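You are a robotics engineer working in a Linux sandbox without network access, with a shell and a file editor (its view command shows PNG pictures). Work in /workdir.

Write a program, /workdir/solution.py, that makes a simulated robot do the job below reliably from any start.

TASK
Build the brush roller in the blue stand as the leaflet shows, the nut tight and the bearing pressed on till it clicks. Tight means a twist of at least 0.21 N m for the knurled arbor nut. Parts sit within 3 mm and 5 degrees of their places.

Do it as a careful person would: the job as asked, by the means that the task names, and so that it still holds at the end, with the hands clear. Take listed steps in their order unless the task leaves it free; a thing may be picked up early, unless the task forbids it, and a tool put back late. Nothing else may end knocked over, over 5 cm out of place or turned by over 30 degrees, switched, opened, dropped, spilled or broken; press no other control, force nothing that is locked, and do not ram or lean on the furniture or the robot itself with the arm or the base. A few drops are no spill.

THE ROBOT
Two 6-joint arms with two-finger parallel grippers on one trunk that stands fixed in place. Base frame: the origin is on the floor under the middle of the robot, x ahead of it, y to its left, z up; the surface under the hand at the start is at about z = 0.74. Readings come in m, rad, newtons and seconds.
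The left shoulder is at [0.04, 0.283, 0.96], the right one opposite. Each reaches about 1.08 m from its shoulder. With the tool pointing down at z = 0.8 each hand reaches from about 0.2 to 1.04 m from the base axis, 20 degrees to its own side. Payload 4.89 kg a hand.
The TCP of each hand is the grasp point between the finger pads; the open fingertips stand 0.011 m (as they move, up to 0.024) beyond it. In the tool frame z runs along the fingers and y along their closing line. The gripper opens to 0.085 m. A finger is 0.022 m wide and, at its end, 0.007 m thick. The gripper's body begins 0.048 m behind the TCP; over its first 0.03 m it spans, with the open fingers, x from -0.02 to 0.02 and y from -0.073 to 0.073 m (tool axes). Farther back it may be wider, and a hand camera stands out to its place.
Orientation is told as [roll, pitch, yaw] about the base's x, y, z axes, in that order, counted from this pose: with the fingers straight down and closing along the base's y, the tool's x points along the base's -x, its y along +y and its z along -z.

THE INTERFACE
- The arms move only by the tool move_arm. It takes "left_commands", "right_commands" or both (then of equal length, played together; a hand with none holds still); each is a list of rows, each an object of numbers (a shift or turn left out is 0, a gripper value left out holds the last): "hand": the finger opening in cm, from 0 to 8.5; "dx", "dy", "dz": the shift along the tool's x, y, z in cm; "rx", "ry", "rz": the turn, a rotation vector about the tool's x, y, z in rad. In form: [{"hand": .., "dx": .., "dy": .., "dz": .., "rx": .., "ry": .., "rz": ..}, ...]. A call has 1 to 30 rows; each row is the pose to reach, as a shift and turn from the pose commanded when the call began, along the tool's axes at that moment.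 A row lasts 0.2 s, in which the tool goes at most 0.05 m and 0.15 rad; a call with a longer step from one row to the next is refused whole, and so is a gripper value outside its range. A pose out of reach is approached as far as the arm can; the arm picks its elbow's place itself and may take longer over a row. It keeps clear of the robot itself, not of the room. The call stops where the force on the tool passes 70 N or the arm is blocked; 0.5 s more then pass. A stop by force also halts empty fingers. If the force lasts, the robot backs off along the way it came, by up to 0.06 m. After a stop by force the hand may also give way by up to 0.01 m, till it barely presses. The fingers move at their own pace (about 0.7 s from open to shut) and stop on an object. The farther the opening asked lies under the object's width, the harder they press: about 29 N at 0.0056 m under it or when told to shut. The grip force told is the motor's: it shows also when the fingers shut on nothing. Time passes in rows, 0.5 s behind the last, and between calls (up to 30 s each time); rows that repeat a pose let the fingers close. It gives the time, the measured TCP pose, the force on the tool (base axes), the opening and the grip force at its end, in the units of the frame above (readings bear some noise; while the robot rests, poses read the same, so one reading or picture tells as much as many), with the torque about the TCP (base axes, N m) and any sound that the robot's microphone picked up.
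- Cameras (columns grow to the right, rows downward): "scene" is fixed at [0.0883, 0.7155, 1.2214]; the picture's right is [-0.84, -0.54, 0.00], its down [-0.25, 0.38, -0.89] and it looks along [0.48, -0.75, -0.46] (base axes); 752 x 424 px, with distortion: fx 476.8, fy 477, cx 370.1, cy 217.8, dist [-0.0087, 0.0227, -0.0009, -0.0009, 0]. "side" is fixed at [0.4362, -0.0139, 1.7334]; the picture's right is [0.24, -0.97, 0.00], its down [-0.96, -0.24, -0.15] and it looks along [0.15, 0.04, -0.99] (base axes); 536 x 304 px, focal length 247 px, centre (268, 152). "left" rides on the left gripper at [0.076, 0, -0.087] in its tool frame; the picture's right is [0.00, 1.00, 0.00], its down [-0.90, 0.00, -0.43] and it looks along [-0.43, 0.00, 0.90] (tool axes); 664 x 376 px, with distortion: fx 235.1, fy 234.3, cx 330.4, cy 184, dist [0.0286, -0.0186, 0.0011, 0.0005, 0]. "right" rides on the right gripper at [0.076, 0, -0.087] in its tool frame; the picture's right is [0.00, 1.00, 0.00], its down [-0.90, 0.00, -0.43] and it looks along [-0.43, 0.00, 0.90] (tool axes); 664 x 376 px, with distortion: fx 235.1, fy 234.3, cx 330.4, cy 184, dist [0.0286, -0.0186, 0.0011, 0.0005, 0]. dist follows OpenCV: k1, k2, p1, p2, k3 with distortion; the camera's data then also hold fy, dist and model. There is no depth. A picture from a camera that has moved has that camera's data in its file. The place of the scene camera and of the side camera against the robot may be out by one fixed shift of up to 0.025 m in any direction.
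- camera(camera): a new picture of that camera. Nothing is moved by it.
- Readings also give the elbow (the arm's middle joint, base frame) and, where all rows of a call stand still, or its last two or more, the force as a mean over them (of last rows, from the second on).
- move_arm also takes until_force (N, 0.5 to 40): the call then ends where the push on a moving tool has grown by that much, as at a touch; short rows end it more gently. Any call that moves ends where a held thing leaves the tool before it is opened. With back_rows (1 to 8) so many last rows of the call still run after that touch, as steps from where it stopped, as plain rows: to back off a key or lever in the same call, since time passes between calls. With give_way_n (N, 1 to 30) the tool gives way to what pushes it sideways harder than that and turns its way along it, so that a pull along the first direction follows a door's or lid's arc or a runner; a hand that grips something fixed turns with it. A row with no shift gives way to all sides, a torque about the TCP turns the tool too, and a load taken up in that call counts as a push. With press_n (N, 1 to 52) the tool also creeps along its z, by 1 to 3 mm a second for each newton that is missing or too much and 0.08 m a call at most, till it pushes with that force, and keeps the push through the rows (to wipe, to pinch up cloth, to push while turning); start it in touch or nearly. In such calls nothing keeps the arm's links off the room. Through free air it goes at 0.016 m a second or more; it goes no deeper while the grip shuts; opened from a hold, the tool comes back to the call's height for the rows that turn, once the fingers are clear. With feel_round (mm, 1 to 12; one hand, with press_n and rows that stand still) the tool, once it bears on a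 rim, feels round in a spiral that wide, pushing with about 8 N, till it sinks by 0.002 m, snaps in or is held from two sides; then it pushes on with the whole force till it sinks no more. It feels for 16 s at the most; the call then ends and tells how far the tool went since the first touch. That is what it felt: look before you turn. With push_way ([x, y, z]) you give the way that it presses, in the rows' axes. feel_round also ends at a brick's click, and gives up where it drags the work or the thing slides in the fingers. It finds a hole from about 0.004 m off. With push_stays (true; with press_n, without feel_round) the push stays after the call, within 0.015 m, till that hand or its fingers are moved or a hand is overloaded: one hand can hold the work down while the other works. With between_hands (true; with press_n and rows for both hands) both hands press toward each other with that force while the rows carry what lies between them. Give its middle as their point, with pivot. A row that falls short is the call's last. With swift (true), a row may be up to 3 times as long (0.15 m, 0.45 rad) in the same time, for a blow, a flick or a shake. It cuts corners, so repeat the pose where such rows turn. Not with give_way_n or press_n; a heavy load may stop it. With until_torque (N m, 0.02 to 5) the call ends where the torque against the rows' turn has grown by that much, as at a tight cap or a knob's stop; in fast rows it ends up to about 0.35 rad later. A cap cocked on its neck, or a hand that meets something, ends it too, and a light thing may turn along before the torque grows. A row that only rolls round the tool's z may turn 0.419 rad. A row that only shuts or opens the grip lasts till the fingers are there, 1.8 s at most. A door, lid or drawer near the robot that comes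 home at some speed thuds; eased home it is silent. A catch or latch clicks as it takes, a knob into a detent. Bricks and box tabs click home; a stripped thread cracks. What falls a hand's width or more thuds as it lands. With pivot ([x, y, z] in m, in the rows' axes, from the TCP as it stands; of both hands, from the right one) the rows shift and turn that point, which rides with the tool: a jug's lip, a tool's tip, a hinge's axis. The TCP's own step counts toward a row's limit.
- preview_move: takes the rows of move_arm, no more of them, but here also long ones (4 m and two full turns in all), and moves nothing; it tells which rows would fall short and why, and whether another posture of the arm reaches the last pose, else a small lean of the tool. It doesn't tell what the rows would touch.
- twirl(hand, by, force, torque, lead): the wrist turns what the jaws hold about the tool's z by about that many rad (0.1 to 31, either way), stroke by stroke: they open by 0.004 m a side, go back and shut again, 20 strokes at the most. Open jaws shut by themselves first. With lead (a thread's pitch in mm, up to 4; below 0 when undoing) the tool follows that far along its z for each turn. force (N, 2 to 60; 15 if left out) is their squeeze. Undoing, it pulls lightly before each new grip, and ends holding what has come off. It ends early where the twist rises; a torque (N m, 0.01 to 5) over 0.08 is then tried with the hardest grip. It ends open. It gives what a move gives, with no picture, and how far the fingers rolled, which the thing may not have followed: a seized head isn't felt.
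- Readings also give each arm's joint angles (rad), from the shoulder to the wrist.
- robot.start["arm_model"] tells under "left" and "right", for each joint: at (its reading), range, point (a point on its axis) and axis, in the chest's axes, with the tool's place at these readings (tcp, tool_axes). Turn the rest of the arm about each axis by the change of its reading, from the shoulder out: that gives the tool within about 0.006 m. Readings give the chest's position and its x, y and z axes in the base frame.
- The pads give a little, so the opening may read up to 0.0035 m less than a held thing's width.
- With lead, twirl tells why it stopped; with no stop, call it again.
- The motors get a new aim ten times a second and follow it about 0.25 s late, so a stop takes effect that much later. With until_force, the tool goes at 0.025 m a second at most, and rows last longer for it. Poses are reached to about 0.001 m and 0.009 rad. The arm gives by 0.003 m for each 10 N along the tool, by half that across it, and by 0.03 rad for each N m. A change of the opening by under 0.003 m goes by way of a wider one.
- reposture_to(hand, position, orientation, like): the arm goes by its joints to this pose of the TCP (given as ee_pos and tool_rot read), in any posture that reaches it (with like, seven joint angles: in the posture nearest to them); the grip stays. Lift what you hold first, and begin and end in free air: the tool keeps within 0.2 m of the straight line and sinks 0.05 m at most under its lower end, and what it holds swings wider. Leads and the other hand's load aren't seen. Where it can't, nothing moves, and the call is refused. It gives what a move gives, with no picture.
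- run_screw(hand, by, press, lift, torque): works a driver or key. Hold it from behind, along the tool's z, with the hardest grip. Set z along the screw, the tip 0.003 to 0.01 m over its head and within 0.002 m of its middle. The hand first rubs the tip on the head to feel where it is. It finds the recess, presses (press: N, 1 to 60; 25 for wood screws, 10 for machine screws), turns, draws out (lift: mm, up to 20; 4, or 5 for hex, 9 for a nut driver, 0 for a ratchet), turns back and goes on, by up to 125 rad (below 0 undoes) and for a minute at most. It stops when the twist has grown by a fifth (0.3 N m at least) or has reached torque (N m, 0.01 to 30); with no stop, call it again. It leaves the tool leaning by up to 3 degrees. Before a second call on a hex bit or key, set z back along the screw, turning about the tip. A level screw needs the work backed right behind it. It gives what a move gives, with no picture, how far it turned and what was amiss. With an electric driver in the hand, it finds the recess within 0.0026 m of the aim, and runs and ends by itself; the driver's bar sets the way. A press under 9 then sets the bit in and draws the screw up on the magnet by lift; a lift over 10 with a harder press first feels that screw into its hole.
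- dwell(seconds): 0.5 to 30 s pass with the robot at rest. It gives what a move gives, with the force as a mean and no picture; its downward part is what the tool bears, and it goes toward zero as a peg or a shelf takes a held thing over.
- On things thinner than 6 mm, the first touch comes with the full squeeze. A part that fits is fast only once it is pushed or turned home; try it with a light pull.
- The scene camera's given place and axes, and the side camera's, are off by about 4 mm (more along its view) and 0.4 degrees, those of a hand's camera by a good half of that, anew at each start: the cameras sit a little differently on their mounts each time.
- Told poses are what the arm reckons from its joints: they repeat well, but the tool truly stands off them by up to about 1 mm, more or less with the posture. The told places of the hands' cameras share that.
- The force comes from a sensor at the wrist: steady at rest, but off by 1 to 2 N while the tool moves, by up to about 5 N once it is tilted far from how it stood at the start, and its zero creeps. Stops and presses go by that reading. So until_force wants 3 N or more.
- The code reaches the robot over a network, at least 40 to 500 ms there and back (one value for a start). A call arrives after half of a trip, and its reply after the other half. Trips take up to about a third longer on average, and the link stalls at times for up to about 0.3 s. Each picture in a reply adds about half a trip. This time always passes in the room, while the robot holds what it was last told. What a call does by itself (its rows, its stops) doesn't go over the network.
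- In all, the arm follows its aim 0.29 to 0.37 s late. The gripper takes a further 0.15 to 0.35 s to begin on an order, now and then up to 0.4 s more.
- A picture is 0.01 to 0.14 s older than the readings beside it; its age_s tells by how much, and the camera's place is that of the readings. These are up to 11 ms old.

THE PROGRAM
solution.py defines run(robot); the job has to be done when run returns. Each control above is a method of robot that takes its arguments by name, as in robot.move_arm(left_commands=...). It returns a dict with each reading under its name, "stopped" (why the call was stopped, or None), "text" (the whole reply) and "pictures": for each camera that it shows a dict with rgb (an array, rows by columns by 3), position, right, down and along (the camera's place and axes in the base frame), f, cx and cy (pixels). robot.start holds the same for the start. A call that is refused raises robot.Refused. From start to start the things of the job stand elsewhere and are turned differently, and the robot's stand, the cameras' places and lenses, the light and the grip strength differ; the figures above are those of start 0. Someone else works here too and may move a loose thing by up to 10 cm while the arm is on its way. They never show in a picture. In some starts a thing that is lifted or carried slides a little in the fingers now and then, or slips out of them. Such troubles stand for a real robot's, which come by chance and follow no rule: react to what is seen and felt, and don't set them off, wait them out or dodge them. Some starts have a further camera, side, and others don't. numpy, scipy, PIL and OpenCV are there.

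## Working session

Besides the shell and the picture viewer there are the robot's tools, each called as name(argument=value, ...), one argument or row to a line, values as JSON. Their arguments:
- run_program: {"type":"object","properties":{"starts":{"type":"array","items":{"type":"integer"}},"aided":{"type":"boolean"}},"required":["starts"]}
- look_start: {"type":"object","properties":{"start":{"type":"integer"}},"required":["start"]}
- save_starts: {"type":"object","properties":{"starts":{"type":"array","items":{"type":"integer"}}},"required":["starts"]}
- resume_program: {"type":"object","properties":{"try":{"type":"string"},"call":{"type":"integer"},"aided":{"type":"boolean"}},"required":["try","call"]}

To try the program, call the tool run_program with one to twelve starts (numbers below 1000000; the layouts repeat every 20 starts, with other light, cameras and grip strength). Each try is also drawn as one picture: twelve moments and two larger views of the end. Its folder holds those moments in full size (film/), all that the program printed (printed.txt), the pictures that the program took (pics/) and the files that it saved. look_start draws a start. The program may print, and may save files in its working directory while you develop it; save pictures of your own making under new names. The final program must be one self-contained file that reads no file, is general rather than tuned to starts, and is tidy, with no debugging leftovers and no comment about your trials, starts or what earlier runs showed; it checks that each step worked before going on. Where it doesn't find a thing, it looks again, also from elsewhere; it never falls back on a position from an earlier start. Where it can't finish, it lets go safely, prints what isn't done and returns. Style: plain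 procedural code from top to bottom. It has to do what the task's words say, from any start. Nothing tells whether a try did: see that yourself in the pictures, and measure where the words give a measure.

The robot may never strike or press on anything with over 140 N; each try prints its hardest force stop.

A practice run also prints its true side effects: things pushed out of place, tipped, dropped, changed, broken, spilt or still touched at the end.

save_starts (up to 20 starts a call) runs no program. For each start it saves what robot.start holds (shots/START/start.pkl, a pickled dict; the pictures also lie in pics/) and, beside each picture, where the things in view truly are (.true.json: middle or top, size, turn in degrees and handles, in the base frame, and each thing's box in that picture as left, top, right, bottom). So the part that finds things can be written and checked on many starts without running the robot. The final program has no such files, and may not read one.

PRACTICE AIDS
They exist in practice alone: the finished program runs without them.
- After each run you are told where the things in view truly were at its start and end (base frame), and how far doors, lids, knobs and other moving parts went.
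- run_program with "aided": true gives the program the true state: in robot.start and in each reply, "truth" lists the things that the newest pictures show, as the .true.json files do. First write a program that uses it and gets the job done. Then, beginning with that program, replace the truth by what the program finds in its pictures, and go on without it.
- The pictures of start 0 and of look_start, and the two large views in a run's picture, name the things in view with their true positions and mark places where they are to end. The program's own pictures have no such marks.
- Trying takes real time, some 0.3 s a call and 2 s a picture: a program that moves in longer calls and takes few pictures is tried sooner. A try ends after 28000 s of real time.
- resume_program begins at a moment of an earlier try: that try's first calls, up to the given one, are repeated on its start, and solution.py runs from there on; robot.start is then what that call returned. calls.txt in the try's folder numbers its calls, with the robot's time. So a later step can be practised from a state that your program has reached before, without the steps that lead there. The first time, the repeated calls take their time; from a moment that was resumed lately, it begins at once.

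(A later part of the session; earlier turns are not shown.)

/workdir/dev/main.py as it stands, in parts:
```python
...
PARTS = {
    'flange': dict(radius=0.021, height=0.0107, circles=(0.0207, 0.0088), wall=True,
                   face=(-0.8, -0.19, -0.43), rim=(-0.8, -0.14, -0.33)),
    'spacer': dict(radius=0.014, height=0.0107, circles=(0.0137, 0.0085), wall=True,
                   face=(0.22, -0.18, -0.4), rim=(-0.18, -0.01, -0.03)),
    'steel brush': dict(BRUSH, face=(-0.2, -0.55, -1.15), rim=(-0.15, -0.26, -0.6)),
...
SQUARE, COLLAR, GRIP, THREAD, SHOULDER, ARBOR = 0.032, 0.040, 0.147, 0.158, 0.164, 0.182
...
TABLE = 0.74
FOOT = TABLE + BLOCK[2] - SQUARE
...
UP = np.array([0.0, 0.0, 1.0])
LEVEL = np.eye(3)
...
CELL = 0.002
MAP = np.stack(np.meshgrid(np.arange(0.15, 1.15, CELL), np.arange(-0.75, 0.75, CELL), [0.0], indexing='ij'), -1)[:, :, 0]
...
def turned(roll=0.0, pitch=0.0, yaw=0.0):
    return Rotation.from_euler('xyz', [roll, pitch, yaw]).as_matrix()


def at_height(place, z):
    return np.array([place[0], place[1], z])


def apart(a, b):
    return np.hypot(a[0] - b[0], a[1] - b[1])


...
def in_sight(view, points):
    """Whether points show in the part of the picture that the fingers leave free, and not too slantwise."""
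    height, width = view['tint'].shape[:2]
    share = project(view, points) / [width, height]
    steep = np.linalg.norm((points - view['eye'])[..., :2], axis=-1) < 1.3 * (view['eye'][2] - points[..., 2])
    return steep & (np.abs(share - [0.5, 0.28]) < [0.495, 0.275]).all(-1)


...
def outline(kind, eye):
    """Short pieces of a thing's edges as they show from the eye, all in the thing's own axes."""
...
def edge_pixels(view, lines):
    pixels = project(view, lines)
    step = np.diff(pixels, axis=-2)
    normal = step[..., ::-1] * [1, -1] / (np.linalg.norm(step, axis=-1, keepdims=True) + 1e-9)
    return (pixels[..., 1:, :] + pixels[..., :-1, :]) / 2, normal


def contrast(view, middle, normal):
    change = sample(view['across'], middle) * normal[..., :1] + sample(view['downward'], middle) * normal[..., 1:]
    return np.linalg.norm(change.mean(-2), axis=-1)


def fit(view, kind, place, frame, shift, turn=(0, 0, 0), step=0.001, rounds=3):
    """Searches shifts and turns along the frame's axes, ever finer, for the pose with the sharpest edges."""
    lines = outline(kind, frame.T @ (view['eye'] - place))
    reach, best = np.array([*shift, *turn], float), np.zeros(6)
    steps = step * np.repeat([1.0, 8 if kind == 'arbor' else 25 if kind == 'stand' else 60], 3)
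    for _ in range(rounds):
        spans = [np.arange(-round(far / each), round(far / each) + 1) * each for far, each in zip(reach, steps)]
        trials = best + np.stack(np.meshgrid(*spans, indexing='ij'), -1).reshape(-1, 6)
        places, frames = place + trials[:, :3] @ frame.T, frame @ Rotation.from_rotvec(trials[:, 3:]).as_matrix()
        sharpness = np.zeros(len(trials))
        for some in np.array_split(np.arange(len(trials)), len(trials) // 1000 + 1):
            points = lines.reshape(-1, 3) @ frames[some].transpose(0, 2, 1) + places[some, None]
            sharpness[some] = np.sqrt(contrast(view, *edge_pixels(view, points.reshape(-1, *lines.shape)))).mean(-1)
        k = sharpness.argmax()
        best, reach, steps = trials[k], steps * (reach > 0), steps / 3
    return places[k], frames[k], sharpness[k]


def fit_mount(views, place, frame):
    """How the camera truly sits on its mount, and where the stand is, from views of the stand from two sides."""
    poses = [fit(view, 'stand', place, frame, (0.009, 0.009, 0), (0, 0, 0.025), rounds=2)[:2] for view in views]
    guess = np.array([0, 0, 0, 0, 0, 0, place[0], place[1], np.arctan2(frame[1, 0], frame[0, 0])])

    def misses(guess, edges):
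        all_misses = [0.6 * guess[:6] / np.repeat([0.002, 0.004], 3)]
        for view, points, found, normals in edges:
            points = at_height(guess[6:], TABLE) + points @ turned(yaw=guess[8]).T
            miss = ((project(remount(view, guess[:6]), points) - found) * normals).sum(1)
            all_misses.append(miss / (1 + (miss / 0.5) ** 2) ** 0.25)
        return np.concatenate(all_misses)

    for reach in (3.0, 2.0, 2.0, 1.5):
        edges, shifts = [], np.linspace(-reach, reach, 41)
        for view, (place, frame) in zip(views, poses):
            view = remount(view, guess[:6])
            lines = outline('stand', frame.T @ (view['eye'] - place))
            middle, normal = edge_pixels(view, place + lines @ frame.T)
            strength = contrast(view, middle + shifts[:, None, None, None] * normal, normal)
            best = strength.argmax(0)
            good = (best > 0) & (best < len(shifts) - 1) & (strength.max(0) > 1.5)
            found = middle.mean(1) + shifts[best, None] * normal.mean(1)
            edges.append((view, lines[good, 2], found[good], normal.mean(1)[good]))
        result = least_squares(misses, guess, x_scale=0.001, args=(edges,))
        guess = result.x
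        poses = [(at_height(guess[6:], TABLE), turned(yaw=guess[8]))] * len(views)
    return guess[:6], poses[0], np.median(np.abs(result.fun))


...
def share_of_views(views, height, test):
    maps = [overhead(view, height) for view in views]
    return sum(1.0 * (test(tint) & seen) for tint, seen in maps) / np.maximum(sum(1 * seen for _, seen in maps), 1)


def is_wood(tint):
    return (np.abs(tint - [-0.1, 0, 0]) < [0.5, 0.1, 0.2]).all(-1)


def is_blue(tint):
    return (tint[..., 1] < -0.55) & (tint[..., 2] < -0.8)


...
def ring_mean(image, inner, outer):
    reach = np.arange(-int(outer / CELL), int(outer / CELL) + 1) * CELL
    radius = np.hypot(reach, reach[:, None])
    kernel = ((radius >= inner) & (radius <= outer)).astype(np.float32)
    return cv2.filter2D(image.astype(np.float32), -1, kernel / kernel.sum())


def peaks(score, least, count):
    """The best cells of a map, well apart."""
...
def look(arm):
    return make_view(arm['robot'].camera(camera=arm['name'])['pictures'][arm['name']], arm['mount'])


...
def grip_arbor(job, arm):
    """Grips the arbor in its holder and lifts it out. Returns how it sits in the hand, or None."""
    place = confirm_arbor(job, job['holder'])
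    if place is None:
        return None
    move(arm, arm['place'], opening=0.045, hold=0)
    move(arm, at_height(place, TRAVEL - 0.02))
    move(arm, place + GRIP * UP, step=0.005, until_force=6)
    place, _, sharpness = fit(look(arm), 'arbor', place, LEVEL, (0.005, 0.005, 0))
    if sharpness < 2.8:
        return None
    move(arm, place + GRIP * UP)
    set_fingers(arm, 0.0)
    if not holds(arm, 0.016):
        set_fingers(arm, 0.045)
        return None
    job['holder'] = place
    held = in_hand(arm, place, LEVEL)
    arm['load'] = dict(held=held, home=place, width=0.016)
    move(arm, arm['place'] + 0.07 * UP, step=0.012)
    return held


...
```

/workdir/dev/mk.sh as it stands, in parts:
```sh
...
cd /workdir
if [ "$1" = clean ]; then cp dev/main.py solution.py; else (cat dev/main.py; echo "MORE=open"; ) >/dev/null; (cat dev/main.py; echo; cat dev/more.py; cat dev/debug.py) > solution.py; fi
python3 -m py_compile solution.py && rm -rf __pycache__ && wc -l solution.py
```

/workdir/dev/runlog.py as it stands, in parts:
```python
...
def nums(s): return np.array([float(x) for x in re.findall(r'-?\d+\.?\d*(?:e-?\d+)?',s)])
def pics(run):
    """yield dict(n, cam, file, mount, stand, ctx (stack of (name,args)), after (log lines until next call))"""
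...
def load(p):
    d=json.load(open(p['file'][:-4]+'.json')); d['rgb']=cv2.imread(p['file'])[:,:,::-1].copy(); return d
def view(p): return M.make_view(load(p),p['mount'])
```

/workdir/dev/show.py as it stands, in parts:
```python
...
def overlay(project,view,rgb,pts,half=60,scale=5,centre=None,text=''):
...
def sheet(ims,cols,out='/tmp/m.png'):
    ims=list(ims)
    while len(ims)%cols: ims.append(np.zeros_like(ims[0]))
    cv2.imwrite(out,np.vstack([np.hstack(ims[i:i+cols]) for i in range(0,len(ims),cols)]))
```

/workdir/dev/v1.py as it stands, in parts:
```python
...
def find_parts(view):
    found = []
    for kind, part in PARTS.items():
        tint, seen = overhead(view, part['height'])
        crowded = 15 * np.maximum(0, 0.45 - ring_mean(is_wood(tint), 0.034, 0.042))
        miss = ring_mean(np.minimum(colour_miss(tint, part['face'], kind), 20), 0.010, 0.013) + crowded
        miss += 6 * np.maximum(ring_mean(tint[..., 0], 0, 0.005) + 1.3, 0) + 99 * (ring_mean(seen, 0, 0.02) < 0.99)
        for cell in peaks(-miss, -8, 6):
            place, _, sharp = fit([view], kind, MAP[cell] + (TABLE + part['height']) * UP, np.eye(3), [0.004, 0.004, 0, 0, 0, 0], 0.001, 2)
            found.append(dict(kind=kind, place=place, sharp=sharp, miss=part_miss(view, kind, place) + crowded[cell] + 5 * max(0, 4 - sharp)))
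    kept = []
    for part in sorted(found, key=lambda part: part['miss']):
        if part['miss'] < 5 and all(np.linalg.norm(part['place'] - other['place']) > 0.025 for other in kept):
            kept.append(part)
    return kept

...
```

```bash
cd /workdir; grep -n "fit (arbor\|fit (stand\|fit_mount\|confirm" runs/019_start83/log.txt | cut -c1-200; tail -6 runs/019_start83/log.txt | cut -c1-200; ls runs/019_start83/pics | tail -4; python3 - <<'EOF'
import re,glob
for run in sorted(glob.glob('/workdir/runs/019*')):
    L=open(run+'/log.txt').read().split('\n')
    for i,l in enumerate(L):
        if ' DROP ' in l:
            m=re.search(r'DROP (.*?) (slow|holder|carry) stack (\S+) stand \[(.*?)\] .* holder \[(.*?)\]',l)
            st=[float(x) for x in m[4].split()]; ho=[float(x) for x in m[5].split()]
            key={'flange':'flange','spacer':'spacer','nut':'nut','bearing':'bearing'}.get(m[1],m[1].split()[0])
            out=[]
            for k in L[i+1:]:
                if 'DROPEND' in k: break
                t=re.search(r'TRUTH (.*?) \[(.*?)\] yaw \S+ tilt (\S+)',k)
                if t and key in t[1]:
                    c=[float(x)*1000 for x in t[2].split(',')]; ref=ho if m[2]=='holder' else st
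                    out.append('(%d,%d,%d) t%s'%(c[0]-ref[0],c[1]-ref[1],c[2]-740,t[3]))
            print(run[-2:],m[2][0],key,m[3][:4],out[-1:] , end=' | ')
    print()
EOF
```

```text
26:  13.4    confirm_arbor ([668. 210. 748.])
29:  17.0      fit (arbor [668. 210. 748.]) -> ([666.7 210.3 748. ] R[0. 0. 0.] 3.461)
30:  17.0    confirm_arbor -> [666.7 210.3 748. ]
46:  34.1      fit_mount ((. . . .) [599.  51. 740.]) -> ([0.4 0.5 1.4 1.  0.4 0.5] ([600.6  49.9 740. ] R[0.  0.  0.1]) 0.1775)
64:  55.5      fit_mount ((. . . .) [600.6  49.9 740. ]) -> ([ 1.3  0.6 -1.1  4.6  1.3  0.9] ([600.5  50.6 740. ] R[0.  0.  0.1]) 0.1713)
71:  55.5      confirm_arbor ([666.7 210.3 748. ])
76:  65.8        fit (arbor [666.7 210.3 748. ]) -> ([669.7 210.7 748. ] R[0. 0. 0.] 3.403)
77:  65.8      confirm_arbor -> [669.7 210.7 748. ]
82:  72.5      fit (arbor [669.7 210.7 748. ]) -> ([670.9 211.  748. ] R[0. 0. 0.] 3.765)
91:  81.5    fit (stand [600.5  50.6 740. ]) -> ([600.   50.9 740. ] R[0.  0.  0.1] 3.875)
92:  81.5    fit (arbor [660.6  49.9 815.8]) -> ([658.5  50.4 816.5] R[-0.4  1.1  0.6] 4.255)
108: 100.6    fit (arbor [600.5  50.6 758. ]) -> ([600.5  50.6 751.4] R[0. 0. 0.] 3.176)
  98.5    #61 move_ l [600.1  50.4 981.6] [  0.1  -1.1 -11.2] F [-0.5  0.  -0.4] Tz 0.01 w 49.9 0.0  
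  99.5    #62 move_ l [599.9  50.5 981.7] [ 0.1 -1.  -0.2] F [-0.2  0.4 -0.6] Tz -0.01 w 49.9 0.1  
 100.6    #63 move_ l [600.3  50.  983.6] [ 0.1  0.  -0.2] F [-0.1  0.1 -0.2] Tz 0.01 w 49.9 0.2  
 100.6    #64 PIC left
 100.6         TRUTH arbor [0.6, 0.05, 0.849] yaw -89.0 tilt 0 [0.758, 0.94]
 100.6    fit (arbor [600.5  50.6 758. ]) -> ([600.5  50.6 751.4] R[0. 0. 0.] 3.176)
065_left.json
065_left.png
080_left.json
080_left.png
80 h steel 0.80 ['(34,-212,10) t0'] | 80 h spacer 0.80 ['(-46,30,5) t0'] | 80 h flange 0.80 ['(-93,-18,5) t0'] | 80 c nylon 0.80 ['(235,-58,10) t180'] | 80 c bearing 0.80 ['(242,-147,5) t180'] | 80 c brass 0.80 ['(132,9,10) t0'] | 80 h nut 0.80 ['(5,-178,7) t0'] | 80 c spacer 0.80 ['(45,8,17) t0'] | 
81 c bearing 0.79 ['(-12,-415,5) t0'] | 81 h flange 0.79 ['(19,51,5) t0'] | 81 c flange 0.79 ['(124,78,5) t0'] | 81 h steel 0.79 ['(268,59,10) t0'] | 81 c spacer 0.79 ['(13,67,12) t38'] | 81 h brass 0.79 ['(-65,-59,10) t0'] | 81 c nylon 0.79 ['(93,-191,10) t180'] | 81 c nut 0.79 ['(42,-253,7) t180'] | 81 h spacer 0.79 ['(-11,-37,9) t15'] | 
82 s bearing 0.84 ['(44,0,17) t0'] | 82 c flange 0.84 ['(-147,-136,5) t180'] | 82 s brass 0.84 ['(210,4,10) t0'] | 82 h nut 0.84 ['(-116,50,7) t180'] | 82 s nylon 0.84 ['(95,6,10) t180'] | 

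84 s brass 0.82 ['(188,20,10) t180'] | 84 h spacer 0.82 ['(22,89,14) t90'] | 84 c flange 0.82 ['(91,15,5) t180'] | 84 c bearing 0.82 ['(-11,-116,5) t0'] | 84 s spacer 0.82 ['(14,291,5) t0'] | 84 s nylon 0.82 ['(401,387,27) t90'] | 
85 c flange 0.82 ['(132,4,5) t180'] | 85 c spacer 0.82 ['(-113,239,5) t0'] | 85 h brass 0.82 ['(19,-129,10) t0'] | 85 h nut 0.82 ['(-90,-47,7) t180'] | 85 s bearing 0.82 ['(141,-41,5) t180'] | 85 h spacer 0.82 [] | 85 c nylon 0.82 [] | 
88 c flange 0.86 ['(5,158,5) t180'] | 88 c bearing 0.86 ['(234,73,5) t0'] | 88 c spacer 0.86 ['(44,102,5) t0'] | 
90 c nylon 0.82 ['(169,-51,10) t180'] | 90 c nut 0.82 ['(-13,-177,7) t180'] | 90 c brass 0.82 ['(58,-264,10) t180'] | 90 h spacer 0.82 ['(-32,-40,8) t12'] | 90 s spacer 0.82 [] | 90 s bearing 0.82 ['(194,131,5) t0'] | 90 c flange 0.82 ['(-40,83,5) t0'] | 
92 s nut 0.80 ['(80,-4,7) t0'] | 92 c steel 0.80 ['(143,-162,10) t0'] | 92 c flange 0.80 ['(79,81,5) t0'] | 92 c spacer 0.80 ['(241,109,14) t90'] | 92 h spacer 0.80 ['(18,25,10) t0'] | 92 c bearing 0.80 ['(-647,-862,-724) t90'] | 92 c brass 0.80 ['(66,-27,23) t5'] | 92 h nylon 0.80 ['(185,-137,25) t137'] | 
94 s flange 0.79 ['(120,-41,5) t180'] | 94 h steel 0.79 ['(103,374,10) t0'] | 94 h brass 0.79 ['(-59,-65,10) t0'] | 94 s bearing 0.79 ['(82,-51,5) t0'] | 94 s spacer 0.79 ['(43,0,17) t0'] | 94 s nylon 0.79 ['(233,47,10) t180'] | 94 c flange 0.79 ['(112,-18,5) t180'] | 94 s spacer 0.79 ['(246,0,5) t180'] | 94 c nut 0.79 ['(86,-19,14) t150'] | 
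96 s bearing 0.84 ['(120,-59,5) t180'] | 96 c nylon 0.84 ['(77,-57,10) t0'] | 96 c brass 0.84 ['(223,7,25) t44'] | 96 s spacer 0.84 ['(134,-10,5) t0'] | 96 c nut 0.84 ['(62,-54,28) t174'] | 96 c flange 0.84 ['(210,51,5) t0'] | 
98 s brass 0.82 ['(211,-28,10) t0'] | 98 s nylon 0.82 ['(154,-58,10) t180'] | 98 s bearing 0.82 ['(67,-4,5) t0'] | 98 h flange 0.82 ['(342,1554,-719) t90'] | 98 c spacer 0.82 ['(89,49,5) t0'] | 98 h spacer 0.82 ['(-140,246,5) t180'] | 98 s nut 0.82 ['(104,6,7) t0'] | 
```

```bash
cd /workdir && cat > /tmp/t.py <<'EOF'
import sys; sys.path.insert(0,'/workdir/dev')
from runlog import *; from show import *
from main import *
np.set_printoptions(precision=2,suppress=True,linewidth=200)
ims=[]
for run in sorted(glob.glob('/workdir/runs/01[579]*')):
    run=run.split('/')[-1]
    P=[p for p in pics(run) if p['ctx'] and p['ctx'][-1].startswith('set_arbor')]
    if len(P)<2: continue
    p=P[-1]; v=view(p); foot=at_height(p['stand'],FOOT)
    zs=np.arange(-10,36,2)
    s=np.array([fit(v,'arbor',foot+z/1000*UP,LEVEL,(0.001,0.001,0),step=0.0005,rounds=1)[2] for z in zs])
    print(run,'best',zs[s.argmax()],'%.2f'%s.max(),'at0 %.2f'%s[5],'at32 %.2f'%s[21], 'max>12 %.2f'%s[11:].max())
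    if run[-2:] in('83','87','72'): ims.append(overlay(project,v,load(p)['rgb'],foot+outline('arbor',v['eye']-foot),half=(50,70),scale=4,text=run))
sheet(ims,3)
EOF
python3 /tmp/t.py
```

```text
015_start40 best 18 4.06 at0 3.92 at32 2.96 max>12 4.06
015_start41 best 2 3.49 at0 3.36 at32 2.35 max>12 2.65
015_start42 best 2 3.16 at0 3.06 at32 1.89 max>12 2.32
015_start43 best 2 3.23 at0 3.21 at32 1.76 max>12 2.19
015_start44 best 0 3.97 at0 3.97 at32 2.00 max>12 2.67
015_start45 best 2 3.75 at0 3.68 at32 2.30 max>12 2.90
015_start50 best 2 3.88 at0 3.77 at32 2.13 max>12 2.92
017_start72 best 0 3.84 at0 3.84 at32 2.02 max>12 2.62
017_start73 best 0 3.36 at0 3.36 at32 2.19 max>12 3.03
017_start74 best 2 3.72 at0 3.64 at32 2.36 max>12 2.71
017_start75 best 2 3.61 at0 3.52 at32 2.19 max>12 2.49
017_start76 best 2 3.40 at0 3.31 at32 2.06 max>12 2.74
017_start77 best 2 3.37 at0 3.28 at32 2.04 max>12 2.51
017_start78 best 2 3.54 at0 3.48 at32 1.99 max>12 2.40
017_start79 best 2 3.61 at0 3.50 at32 2.83 max>12 2.89
017_start86 best 2 3.55 at0 3.44 at32 2.98 max>12 3.37
017_start87 best 0 3.13 at0 3.13 at32 1.79 max>12 2.28
017_start89 best 2 3.66 at0 3.66 at32 2.70 max>12 2.76
017_start91 best 2 4.11 at0 3.98 at32 2.37 max>12 2.84
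019_start80 best 2 3.06 at0 2.96 at32 2.17 max>12 2.95
019_start81 best 0 3.16 at0 3.16 at32 1.92 max>12 2.45
019_start82 best 2 2.87 at0 2.84 at32 1.70 max>12 2.12
019_start83 best -4 3.20 at0 3.12 at32 1.84 max>12 2.33
019_start84 best 2 3.41 at0 3.37 at32 1.99 max>12 2.50
019_start85 best 0 3.91 at0 3.91 at32 2.37 max>12 3.09
019_start88 best 2 3.51 at0 3.48 at32 2.08 max>12 2.45
019_start90 best 2 3.47 at0 3.41 at32 1.82 max>12 2.52
019_start92 best 2 3.92 at0 3.83 at32 2.07 max>12 2.61
019_start94 best 2 3.57 at0 3.53 at32 2.28 max>12 2.68
019_start96 best 2 3.97 at0 3.93 at32 2.50 max>12 3.09
019_start98 best 2 3.31 at0 3.26 at32 2.01 max>12 2.47
```

View /tmp/m.png

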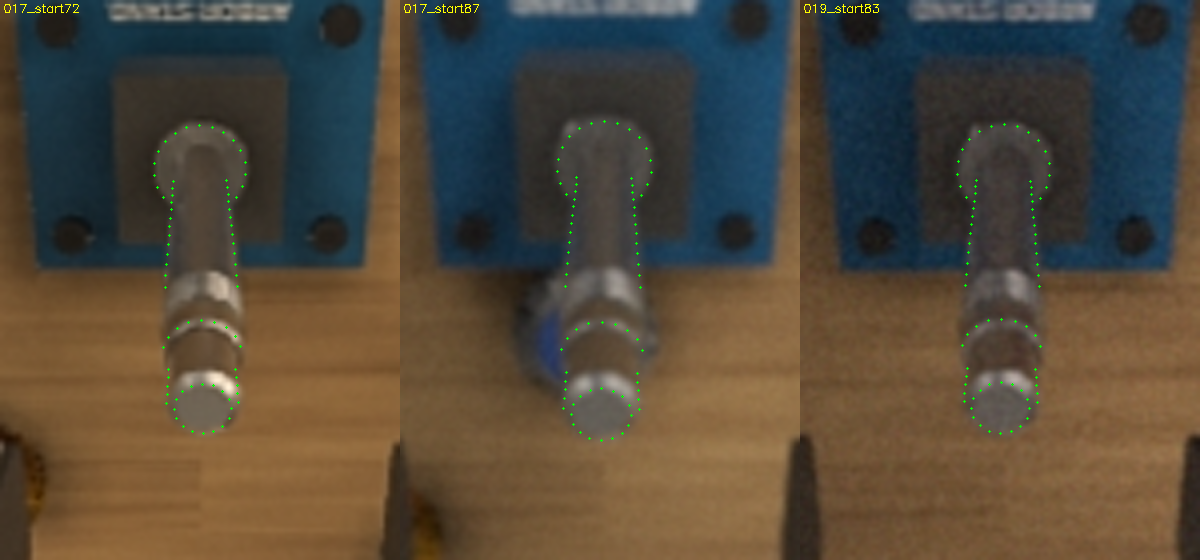

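```bash
cd /workdir && cat > /tmp/t.py <<'EOF'
import sys; sys.path.insert(0,'/workdir/dev')
from runlog import *; from show import *
from main import *
ims=[]
for s in (61,64,66,67,69,71):
    run=f'016_start{s}'; P=[p for p in pics(run) if p['cam']=='left']
    T=nums([l for l in open(f'runs/{run}/log.txt') if 'TRUTH arbor [' in l][-1].split('TRUTH')[1]); print(s,T,P[-1]['stand'])
    p=P[-1]; v=view(p)
    ims.append(overlay(project,v,load(p)['rgb'],T[:3].reshape(1,1,3),half=(95,85),scale=2.5,text=str(s)))
sheet(ims,3)
EOF
python3 /tmp/t.py
```

```text
61 [7.30e-01 4.10e-02 7.51e-01 9.70e+01 9.30e+01 7.32e-01 7.70e-01] [0.6493 0.1007 0.74  ]
64 [6.72e-01 9.00e-02 7.51e-01 6.30e+01 9.30e+01 7.28e-01 7.75e-01] [6.504e-01 3.000e-04 7.400e-01]
66 [  0.75    0.163   0.755 -93.     96.      0.728   0.783] [0.6009 0.1002 0.74  ]
67 [ 0.816  0.183  0.751 48.    93.     0.73   0.773] [0.6499 0.0995 0.74  ]
69 [ 6.85e-01 -3.20e-02  7.51e-01  1.18e+02  9.30e+01  7.29e-01  7.73e-01] [0.6507 0.0508 0.74  ]
71 [  0.664   0.      0.758 -22.     86.      0.735   0.78 ] [0.5996 0.0009 0.74  ]
```

View /tmp/m.png

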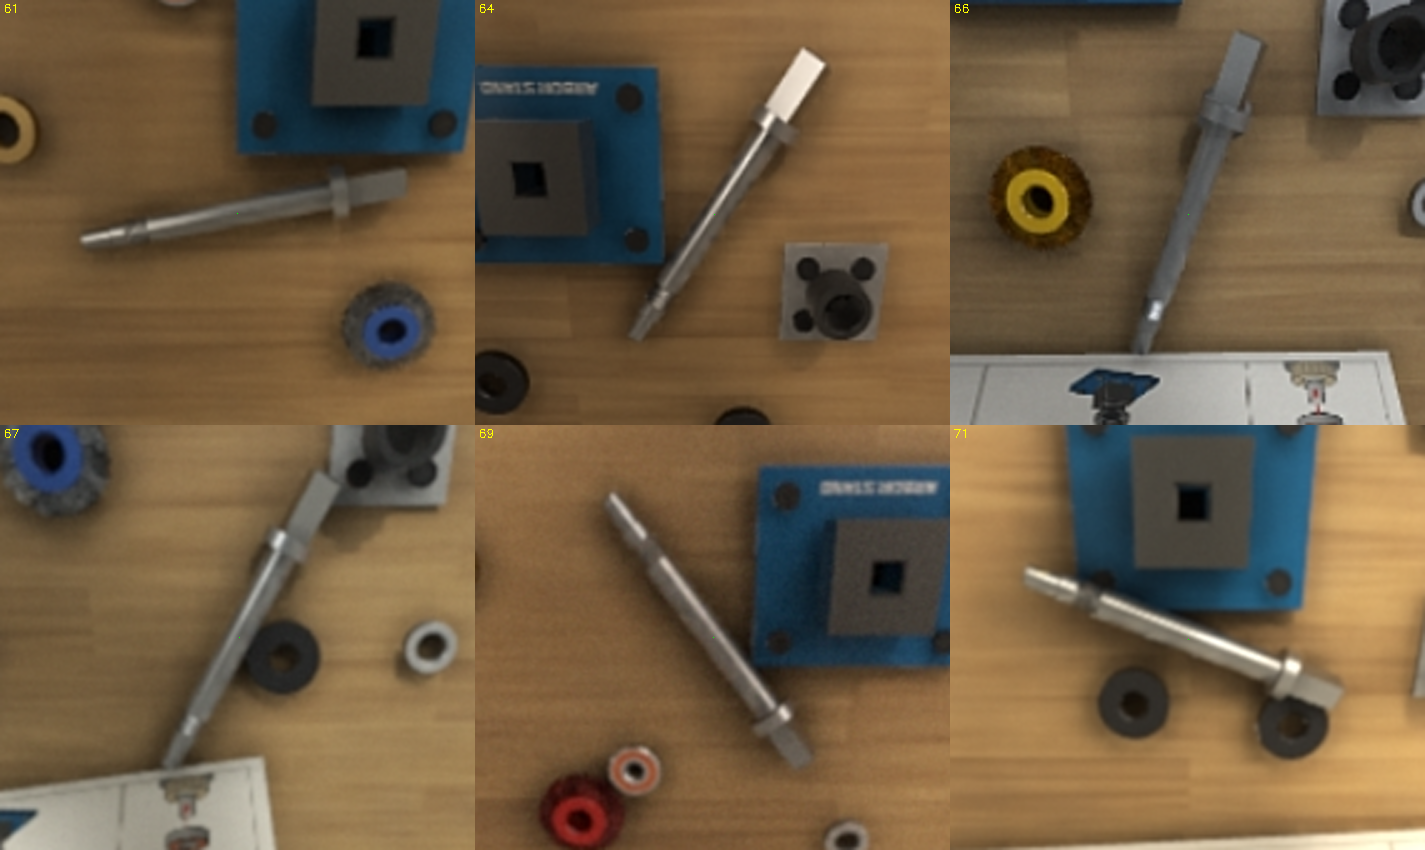

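```bash
cd /workdir && cat > dev/drops.py <<'EOF'
import sys; sys.path.insert(0,'/workdir/dev')
from runlog import *
def drops(pattern='019*'):
    for path in sorted(glob.glob('/workdir/runs/'+pattern)):
        run=path.split('/')[-1]; L=open(path+'/log.txt').read().split('\n'); P={p['n']:p for p in pics(run)}
        for i,l in enumerate(L):
            if ' DROP ' in l:
                m=re.search(r'DROP (.*?) (slow|holder|carry) stack (\S+) stand \[(.*?)\] R\[(.*?)\] holder \[(.*?)\]',l)
                key=m[1].split()[0]; T=None; ps=[]
                for k in L[i+1:]:
                    if 'DROPEND' in k: break
                    t=re.search(r'TRUTH (.*?) \[(.*?)\] yaw \S+ tilt (\S+)',k)
                    if t and key in t[1]: T=(nums(t[2]),float(t[3]))
                    n=re.search(r'#(\d+) PIC',k)
                    if n: ps.append(P[int(n[1])])
                if T: yield dict(run=run,kind=m[1],mode=m[2],stack=float(m[3]),stand=nums(m[4])/1000,yaw=np.radians(nums(m[5])[2]),holder=nums(m[6])/1000,centre=T[0],tilt=T[1],pics=ps)
EOF
cat > /tmp/t.py <<'EOF'
import sys; sys.path.insert(0,'/workdir/dev')
from drops import *; from show import *
from main import *
ims=[]
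for d in drops():
    c=d['centre']; odd=min(d['tilt'],180-d['tilt'])>3 or c[2]-TABLE>PARTS[d['kind']]['height']/2+0.002
    if odd and c[2]>0.7:
        V=[(p,view(p)) for p in d['pics']]
        V=[(p,v) for p,v in V if in_sight(v,c)]
        V.sort(key=lambda pv:apart(pv[1]['eye'],c))
        for p,v in V[:1]+V[-1:]:
            ims.append(overlay(project,v,load(p)['rgb'],c.reshape(1,1,3),half=36,scale=3,text='%s %s t%d'%(d['run'][-2:],d['kind'],d['tilt'])))
sheet(ims,6)
EOF
python3 /tmp/t.py; python3 - <<'EOF'
import pickle
s=pickle.load(open('/workdir/shots/0/start.pkl','rb'))
for j in s['arm_model']['left']['joints'] if 'joints' in s['arm_model']['left'] else [s['arm_model']['left']]: print(j)
EOF
```

```text
{'at': [0.14294, 0.12322, 0.0, 1.67342, 1.79594, 1.57027, 0.14294], 'range': [[-2.96706, 2.96706], [-1.65806, 1.95477], [0.0, 0.0], [0.03491, 2.86234], [-1.15192, 4.76475], [-2.96706, 2.96706], [-3.05433, 3.05433]], 'point': [[0.06, 0.42, 0.0], [0.0404, 0.2834, 0.0], [0.0404, 0.2834, 0.0], [0.1107, 0.4056, 0.4218], [0.4889, 0.3512, 0.334], [0.4708, 0.2255, 0.334], [0.5697, 0.2112, 0.2339]], 'axis': [[0.0, 0.0, -1.0], [0.1424, 0.9898, 0.0], [0.0, 0.0, 0.0], [0.1424, 0.9898, 0.0], [-0.1424, -0.9898, 0.0], [0.9898, -0.1424, -0.0007], [0.0008, 0.0004, 1.0]], 'slides': [False, False, False, False, False, False, False], 'tcp': [0.5696, 0.2112, 0.0918], 'tool_axes': [[-1.0, 0.0, 0.0008], [0.0, 1.0, -0.0004], [-0.0008, -0.0004, -1.0]]}
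```

View /tmp/m.png

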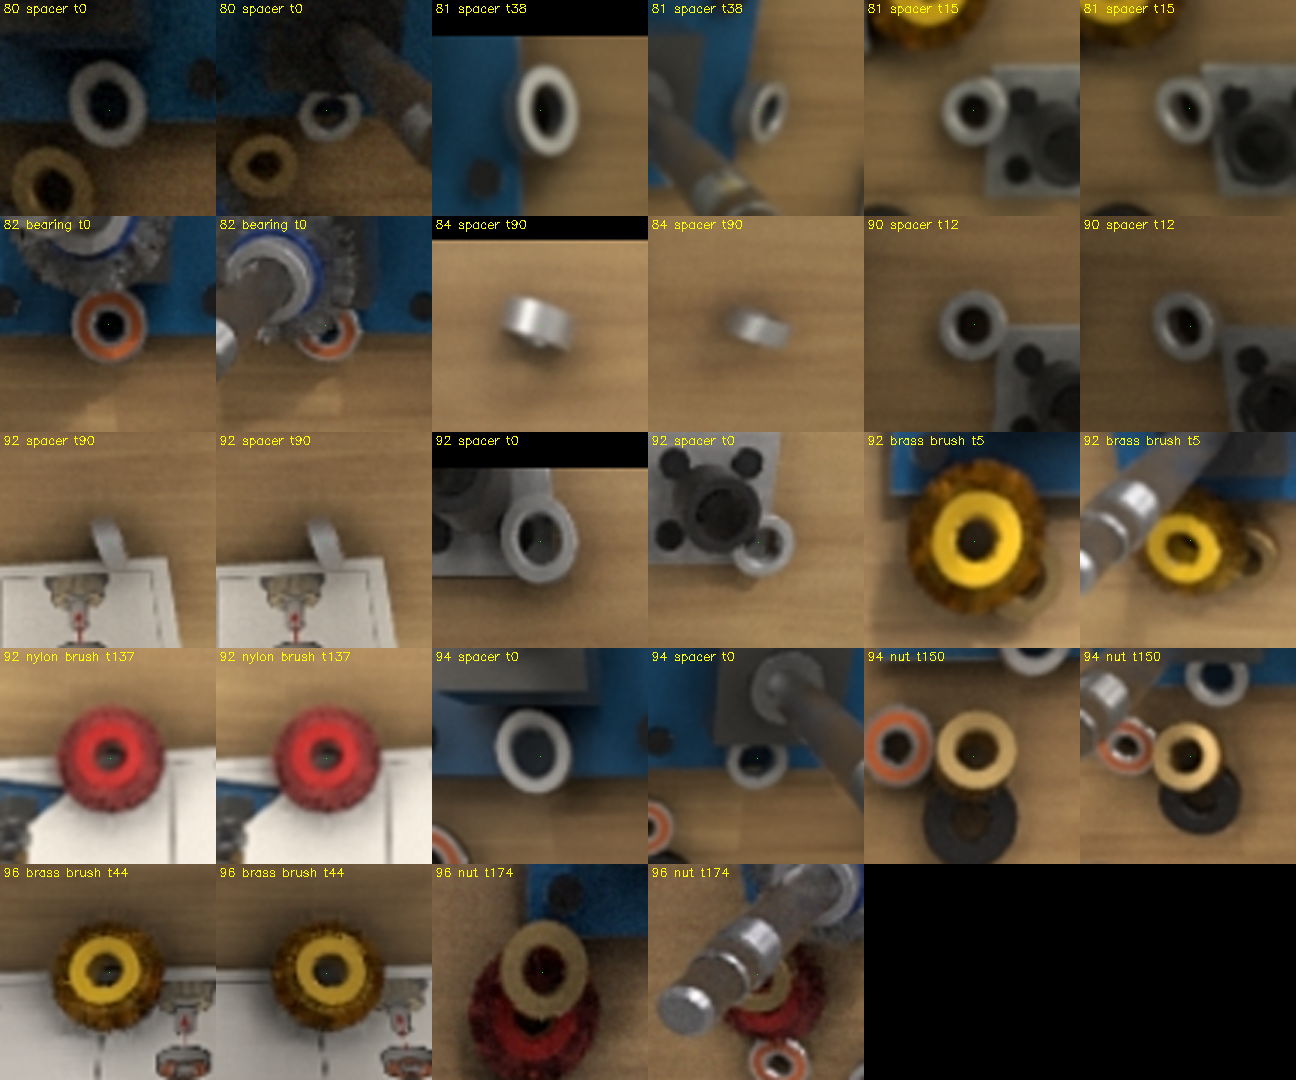

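```bash
cd /workdir && python3 - <<'EOF'
s=open('dev/main.py').read()
old=s[s.index("def fit(view, kind"):s.index("def fit_mount(")]
new='''def fit(views, kind, place, frame, shift, turn=(0, 0, 0), step=0.001, rounds=3):
    """Searches shifts and turns along the frame's axes, ever finer, for the pose with the sharpest edges."""
    outlines = [outline(kind, frame.T @ (view['eye'] - place)) for view in views]
    reach, best = np.array([*shift, *turn], float), np.zeros(6)
    steps = step * np.repeat([1.0, 8 if kind == 'arbor' else 25 if kind == 'stand' else 60], 3)
    for _ in range(rounds):
        spans = [np.arange(-round(far / each), round(far / each) + 1) * each for far, each in zip(reach, steps)]
        trials = best + np.stack(np.meshgrid(*spans, indexing='ij'), -1).reshape(-1, 6)
        places, frames = place + trials[:, :3] @ frame.T, frame @ Rotation.from_rotvec(trials[:, 3:]).as_matrix()
        sharpness = np.zeros(len(trials))
        for view, lines in zip(views, outlines):
            for some in np.array_split(np.arange(len(trials)), len(trials) // 1000 + 1):
                points = lines.reshape(-1, 3) @ frames[some].transpose(0, 2, 1) + places[some, None]
                sharpness[some] += np.sqrt(contrast(view, *edge_pixels(view, points.reshape(-1, *lines.shape)))).mean(-1)
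        k = sharpness.argmax()
        best, reach, steps = trials[k], steps * (reach > 0), steps / 3
    return places[k], frames[k], sharpness[k] / len(views)


'''
s=s.replace(old,new)
import re
s=re.sub(r"\bfit\(view, ","fit([view], ",s)
s=s.replace("fit(look(arm), ","fit([look(arm)], ")
open('dev/main.py','w').write(s)
EOF
grep -n "fit(" dev/main.py | cut -c1-140
cat > dev/t_arbor2.py <<'EOF'
import sys,time; sys.path.insert(0,'/workdir/dev')
from runlog import *; from show import *
from main import *
np.set_printoptions(precision=1,suppress=True,linewidth=200)
def is_thing(tint): return ~is_wood(tint) & ~is_blue(tint)
def standing(views, near):
    score = np.mean([share_of_views(views, h, is_thing) for h in np.arange(0.07, 0.181, 0.02)], 0)
    score = (ring_mean(score, 0, 0.005) - ring_mean(score, 0.02, 0.024)) * (np.linalg.norm(MAP[..., :2] - near[:2], axis=-1) < 0.15)
    out=[]
    for cell in peaks(score, 0.1, 3):
        place = at_height(MAP[cell], TABLE + 0.025)
        vs=[v for v in views if in_sight(v, place + 0.1*UP)]
        if vs: out.append((*fit(vs, 'arbor', place, LEVEL, (0.008, 0.008, 0.026), step=0.002), score[cell], len(vs)))
    return sorted(out,key=lambda f:-f[2])
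def lying(views, near):
    thing = share_of_views(views, 0.012, is_thing).astype(np.float32)
    grid = np.stack(np.meshgrid(*[np.arange(-55, 56) * CELL] * 2, indexing='ij'), -1)
    yaws, scores = np.arange(0, 2 * np.pi, 0.04), []
    for yaw in yaws:
        along, across = (grid @ turned(yaw=yaw)[:2, :2] + [ARBOR / 2, 0]).transpose(2, 0, 1)
        across = np.abs(across)
        zones = ((1.0, 0.0, ARBOR, 0.0, 0.005), (0.3, SQUARE, COLLAR, 0.008, 0.014), (-1.0, 0.0, ARBOR, 0.015, 0.021),
                 (-0.15, 0.045, 0.06, 0.01, 0.014), (-0.15,0.012,0.027,0.01,0.014), (-0.1, -0.014, -0.002, 0.0, 0.008), (-0.1, ARBOR + 0.002, ARBOR + 0.014, 0.0, 0.008))
        kernel = 0
        for weight, start, end, inner, outer in zones:
            zone = (along >= start) & (along <= end) & (across >= inner) & (across <= outer)
            kernel = kernel + weight * zone / zone.sum()
        scores.append(cv2.filter2D(thing, -1, kernel.astype(np.float32)))
    scores=np.array(scores)* (np.linalg.norm(MAP[..., :2] - near[:2], axis=-1) < 0.25)
    k,i,j=np.unravel_index(scores.argmax(),scores.shape)
    opp=scores[(k+len(yaws)//2+np.arange(-3,4))%len(yaws),i-20:i+20,j-20:j+20].max()
    far=(scores.max(0)*(np.linalg.norm(MAP-MAP[i,j],axis=-1)>0.1)).max()
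    return MAP[i,j],yaws[k],scores.max(),opp,far,thing
if __name__=='__main__':
  ims=[]
  for s in range(60,72):
    run=f'016_start{s}'; P=[p for p in pics(run) if p['cam']=='left']
    T=nums([l for l in open(f'runs/{run}/log.txt') if 'TRUTH arbor [' in l][-1].split('TRUTH')[1])
    V=[view(p) for p in P[-4:-1]]; near=P[-1]['stand']+[0.06,0.08,0]; t=time.time()
    S=standing(V,near); t1=time.time(); c,yaw,sc,opp,far,thing=lying(V,near)
    print(s,'tilt',T[4],'stand',*['%s %.2f (%.2f,%d)'%((f[0]+UP*ARBOR/2-T[:3])*1000,f[2],f[3],f[4]) for f in S[:2]],'| lie',(c-T[:3])[:2]*1000,'yaw %.0f sc %.2f opp %.2f far %.2f'%(np.degrees(yaw),sc,opp,far),'%.1f %.1fs'%(t1-t,time.time()-t1))
    i,j=np.round((T[:2]-[0.15,-0.75])/CELL).astype(int)
    im=cv2.cvtColor(cv2.resize((thing[i-70:i+70,j-70:j+70]*255).astype(np.uint8),None,fx=2,fy=2),cv2.COLOR_GRAY2BGR)
    for d,col in((-0.091,(0,0,255)),(0.091,(0,255,0))):
        q=(c[:2]+d*np.array([np.cos(yaw),np.sin(yaw)])-MAP[i-70,j-70][:2])/CELL*2; cv2.circle(im,(int(q[1]),int(q[0])),3,col,-1)
    ims.append(im)
  sheet(ims,4)
EOF
python3 dev/t_arbor2.py
```

```text
188:def fit(views, kind, place, frame, shift, turn=(0, 0, 0), step=0.001, rounds=3):
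209:    poses = [fit([view], 'stand', place, frame, (0.009, 0.009, 0), (0, 0, 0.025), rounds=2)[:2] for view in views]
308:            place, _, sharpness = fit([view], kind, place, LEVEL, (0.004, 0.004, 0), rounds=2)
330:            place, frame, _ = fit([view], 'stand', place, LEVEL, (0.016, 0.016, 0), (0, 0, np.pi / 2), 0.002, 1)
331:            place, frame, sharpness = fit([view], 'stand', place, frame, (0.003, 0.003, 0), (0, 0, 0.05), rounds=2)
531:    place, _, sharpness = fit([view], 'arbor', place, LEVEL, (0.016, 0.016, 0), rounds=2)
602:    place, _, sharpness = fit([look(arm)], 'arbor', place, LEVEL, (0.005, 0.005, 0))
634:    return fit([view], 'tip', at_height(arm['stand'], FOOT), LEVEL, (0.003, 0.003, 0), step=0.0005)[0] + ARBOR * UP
649:            socket = fit([view], 'stand', arm['stand'], job['stand'][1], (0.002, 0.002, 0))[0]
650:            held = in_hand(arm, *fit([view], 'arbor', *from_hand(arm, held), (0.004, 0.001, 0.005), (0, 0.03, 0))[:2])
657:                place, _, sharpness = fit([view], 'arbor', at_height(arm['stand'], FOOT), LEVEL, (0, 0, 0.035))
680:        place, _, sharpness = fit([view], kind, place, LEVEL, (0.009, 0.009, 0))
739:    steady, _, sharpness = fit([view], kind, place, frame, (0.001, 0.001, 0), step=0.0005)
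740:    loose, tilted, best = fit([view], kind, place, frame, (0.008, 0.001, 0.008), (0, 0.36, 0))
782:    seated, lodged = (fit([view], kind, expected + lift * UP, LEVEL, (0, 0, 0.004))[2] for lift in (0.0, 0.011))
60 tilt 0.0 stand [-0.1  1.1 -1.4] 3.22 (0.56,3) [-96.8 -54.7  -3.7] 2.57 (0.30,3) | lie [-55.  98.] yaw 7 sc 0.60 opp 0.41 far 0.58 1.6 2.3s
61 tilt 93.0 stand [-33.3  66.8  76.3] 2.73 (0.36,3) [-26.4  99.4  98.3] 2.62 (0.31,3) | lie [ 0. -1.] yaw 282 sc 1.01 opp 0.89 far 0.82 1.7 2.5s
62 tilt 0.0 stand [-0.8  0.2  5. ] 2.99 (0.50,3) [-16.8  26.4  26.1] 2.31 (0.32,3) | lie [173. -52.] yaw 275 sc 0.92 opp 0.90 far 0.56 1.5 2.5s
63 tilt 0.0 stand [-0.9  0.  -2.6] 3.54 (0.70,3) [-92.4 144.4   3.2] 2.87 (0.31,3) | lie [172. -32.] yaw 94 sc 0.93 opp 0.88 far 0.84 1.7 2.6s
64 tilt 93.0 stand [-52.4 -30.   93.9] 2.49 (0.28,3) [ -8.2 -78.   85. ] 2.13 (0.32,3) | lie [0. 0.] yaw 328 sc 1.07 opp 1.05 far 0.50 1.6 2.2s
65 tilt 0.0 stand [-0.7  0.6  0.6] 2.92 (0.47,3) [-23.1  33.9  32.1] 2.54 (0.30,3) | lie [ 82. -79.] yaw 259 sc 0.55 opp 0.44 far 0.49 1.5 2.2s
66 tilt 96.0 stand [-92.9  65.4  77.7] 2.43 (0.30,3) [-175.8  -54.1   93. ] 2.40 (0.27,3) | lie [2. 1.] yaw 341 sc 1.10 opp 0.95 far 0.96 1.4 2.1s
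67 tilt 93.0 stand [-105.3   62.6   76.3] 2.49 (0.28,3) [-20.9  13.4  77.7] 2.49 (0.26,3) | lie [ 2. -1.] yaw 330 sc 0.93 opp 0.77 far 0.61 1.5 2.3s
68 tilt 0.0 stand [0.1 0.2 0.8] 3.16 (0.52,3) [-25.9  48.2   0.3] 2.20 (0.29,3) | lie [ 103. -108.] yaw 225 sc 0.53 opp 0.42 far 0.51 1.6 2.4s
69 tilt 93.0 stand [-67.  107.1  77.7] 2.56 (0.30,3) [-85.7 239.1  78.8] 2.24 (0.26,3) | lie [1. 2.] yaw 215 sc 1.05 opp 0.93 far 0.72 1.6 2.4s
70 tilt 0.0 stand [-1.1  0.6 -3.7] 3.71 (0.62,3) [  7.1 -18.8  -1. ] 2.42 (0.33,3) | lie [174.  85.] yaw 280 sc 0.80 opp 0.75 far 0.46 1.6 2.4s
71 tilt 86.0 stand [-95.6 107.6  70. ] 3.00 (0.34,3) [-22.4   4.2  69.3] 2.87 (0.30,3) | lie [2. 0.] yaw 248 sc 0.82 opp 0.80 far 0.61 1.6 2.5s
```

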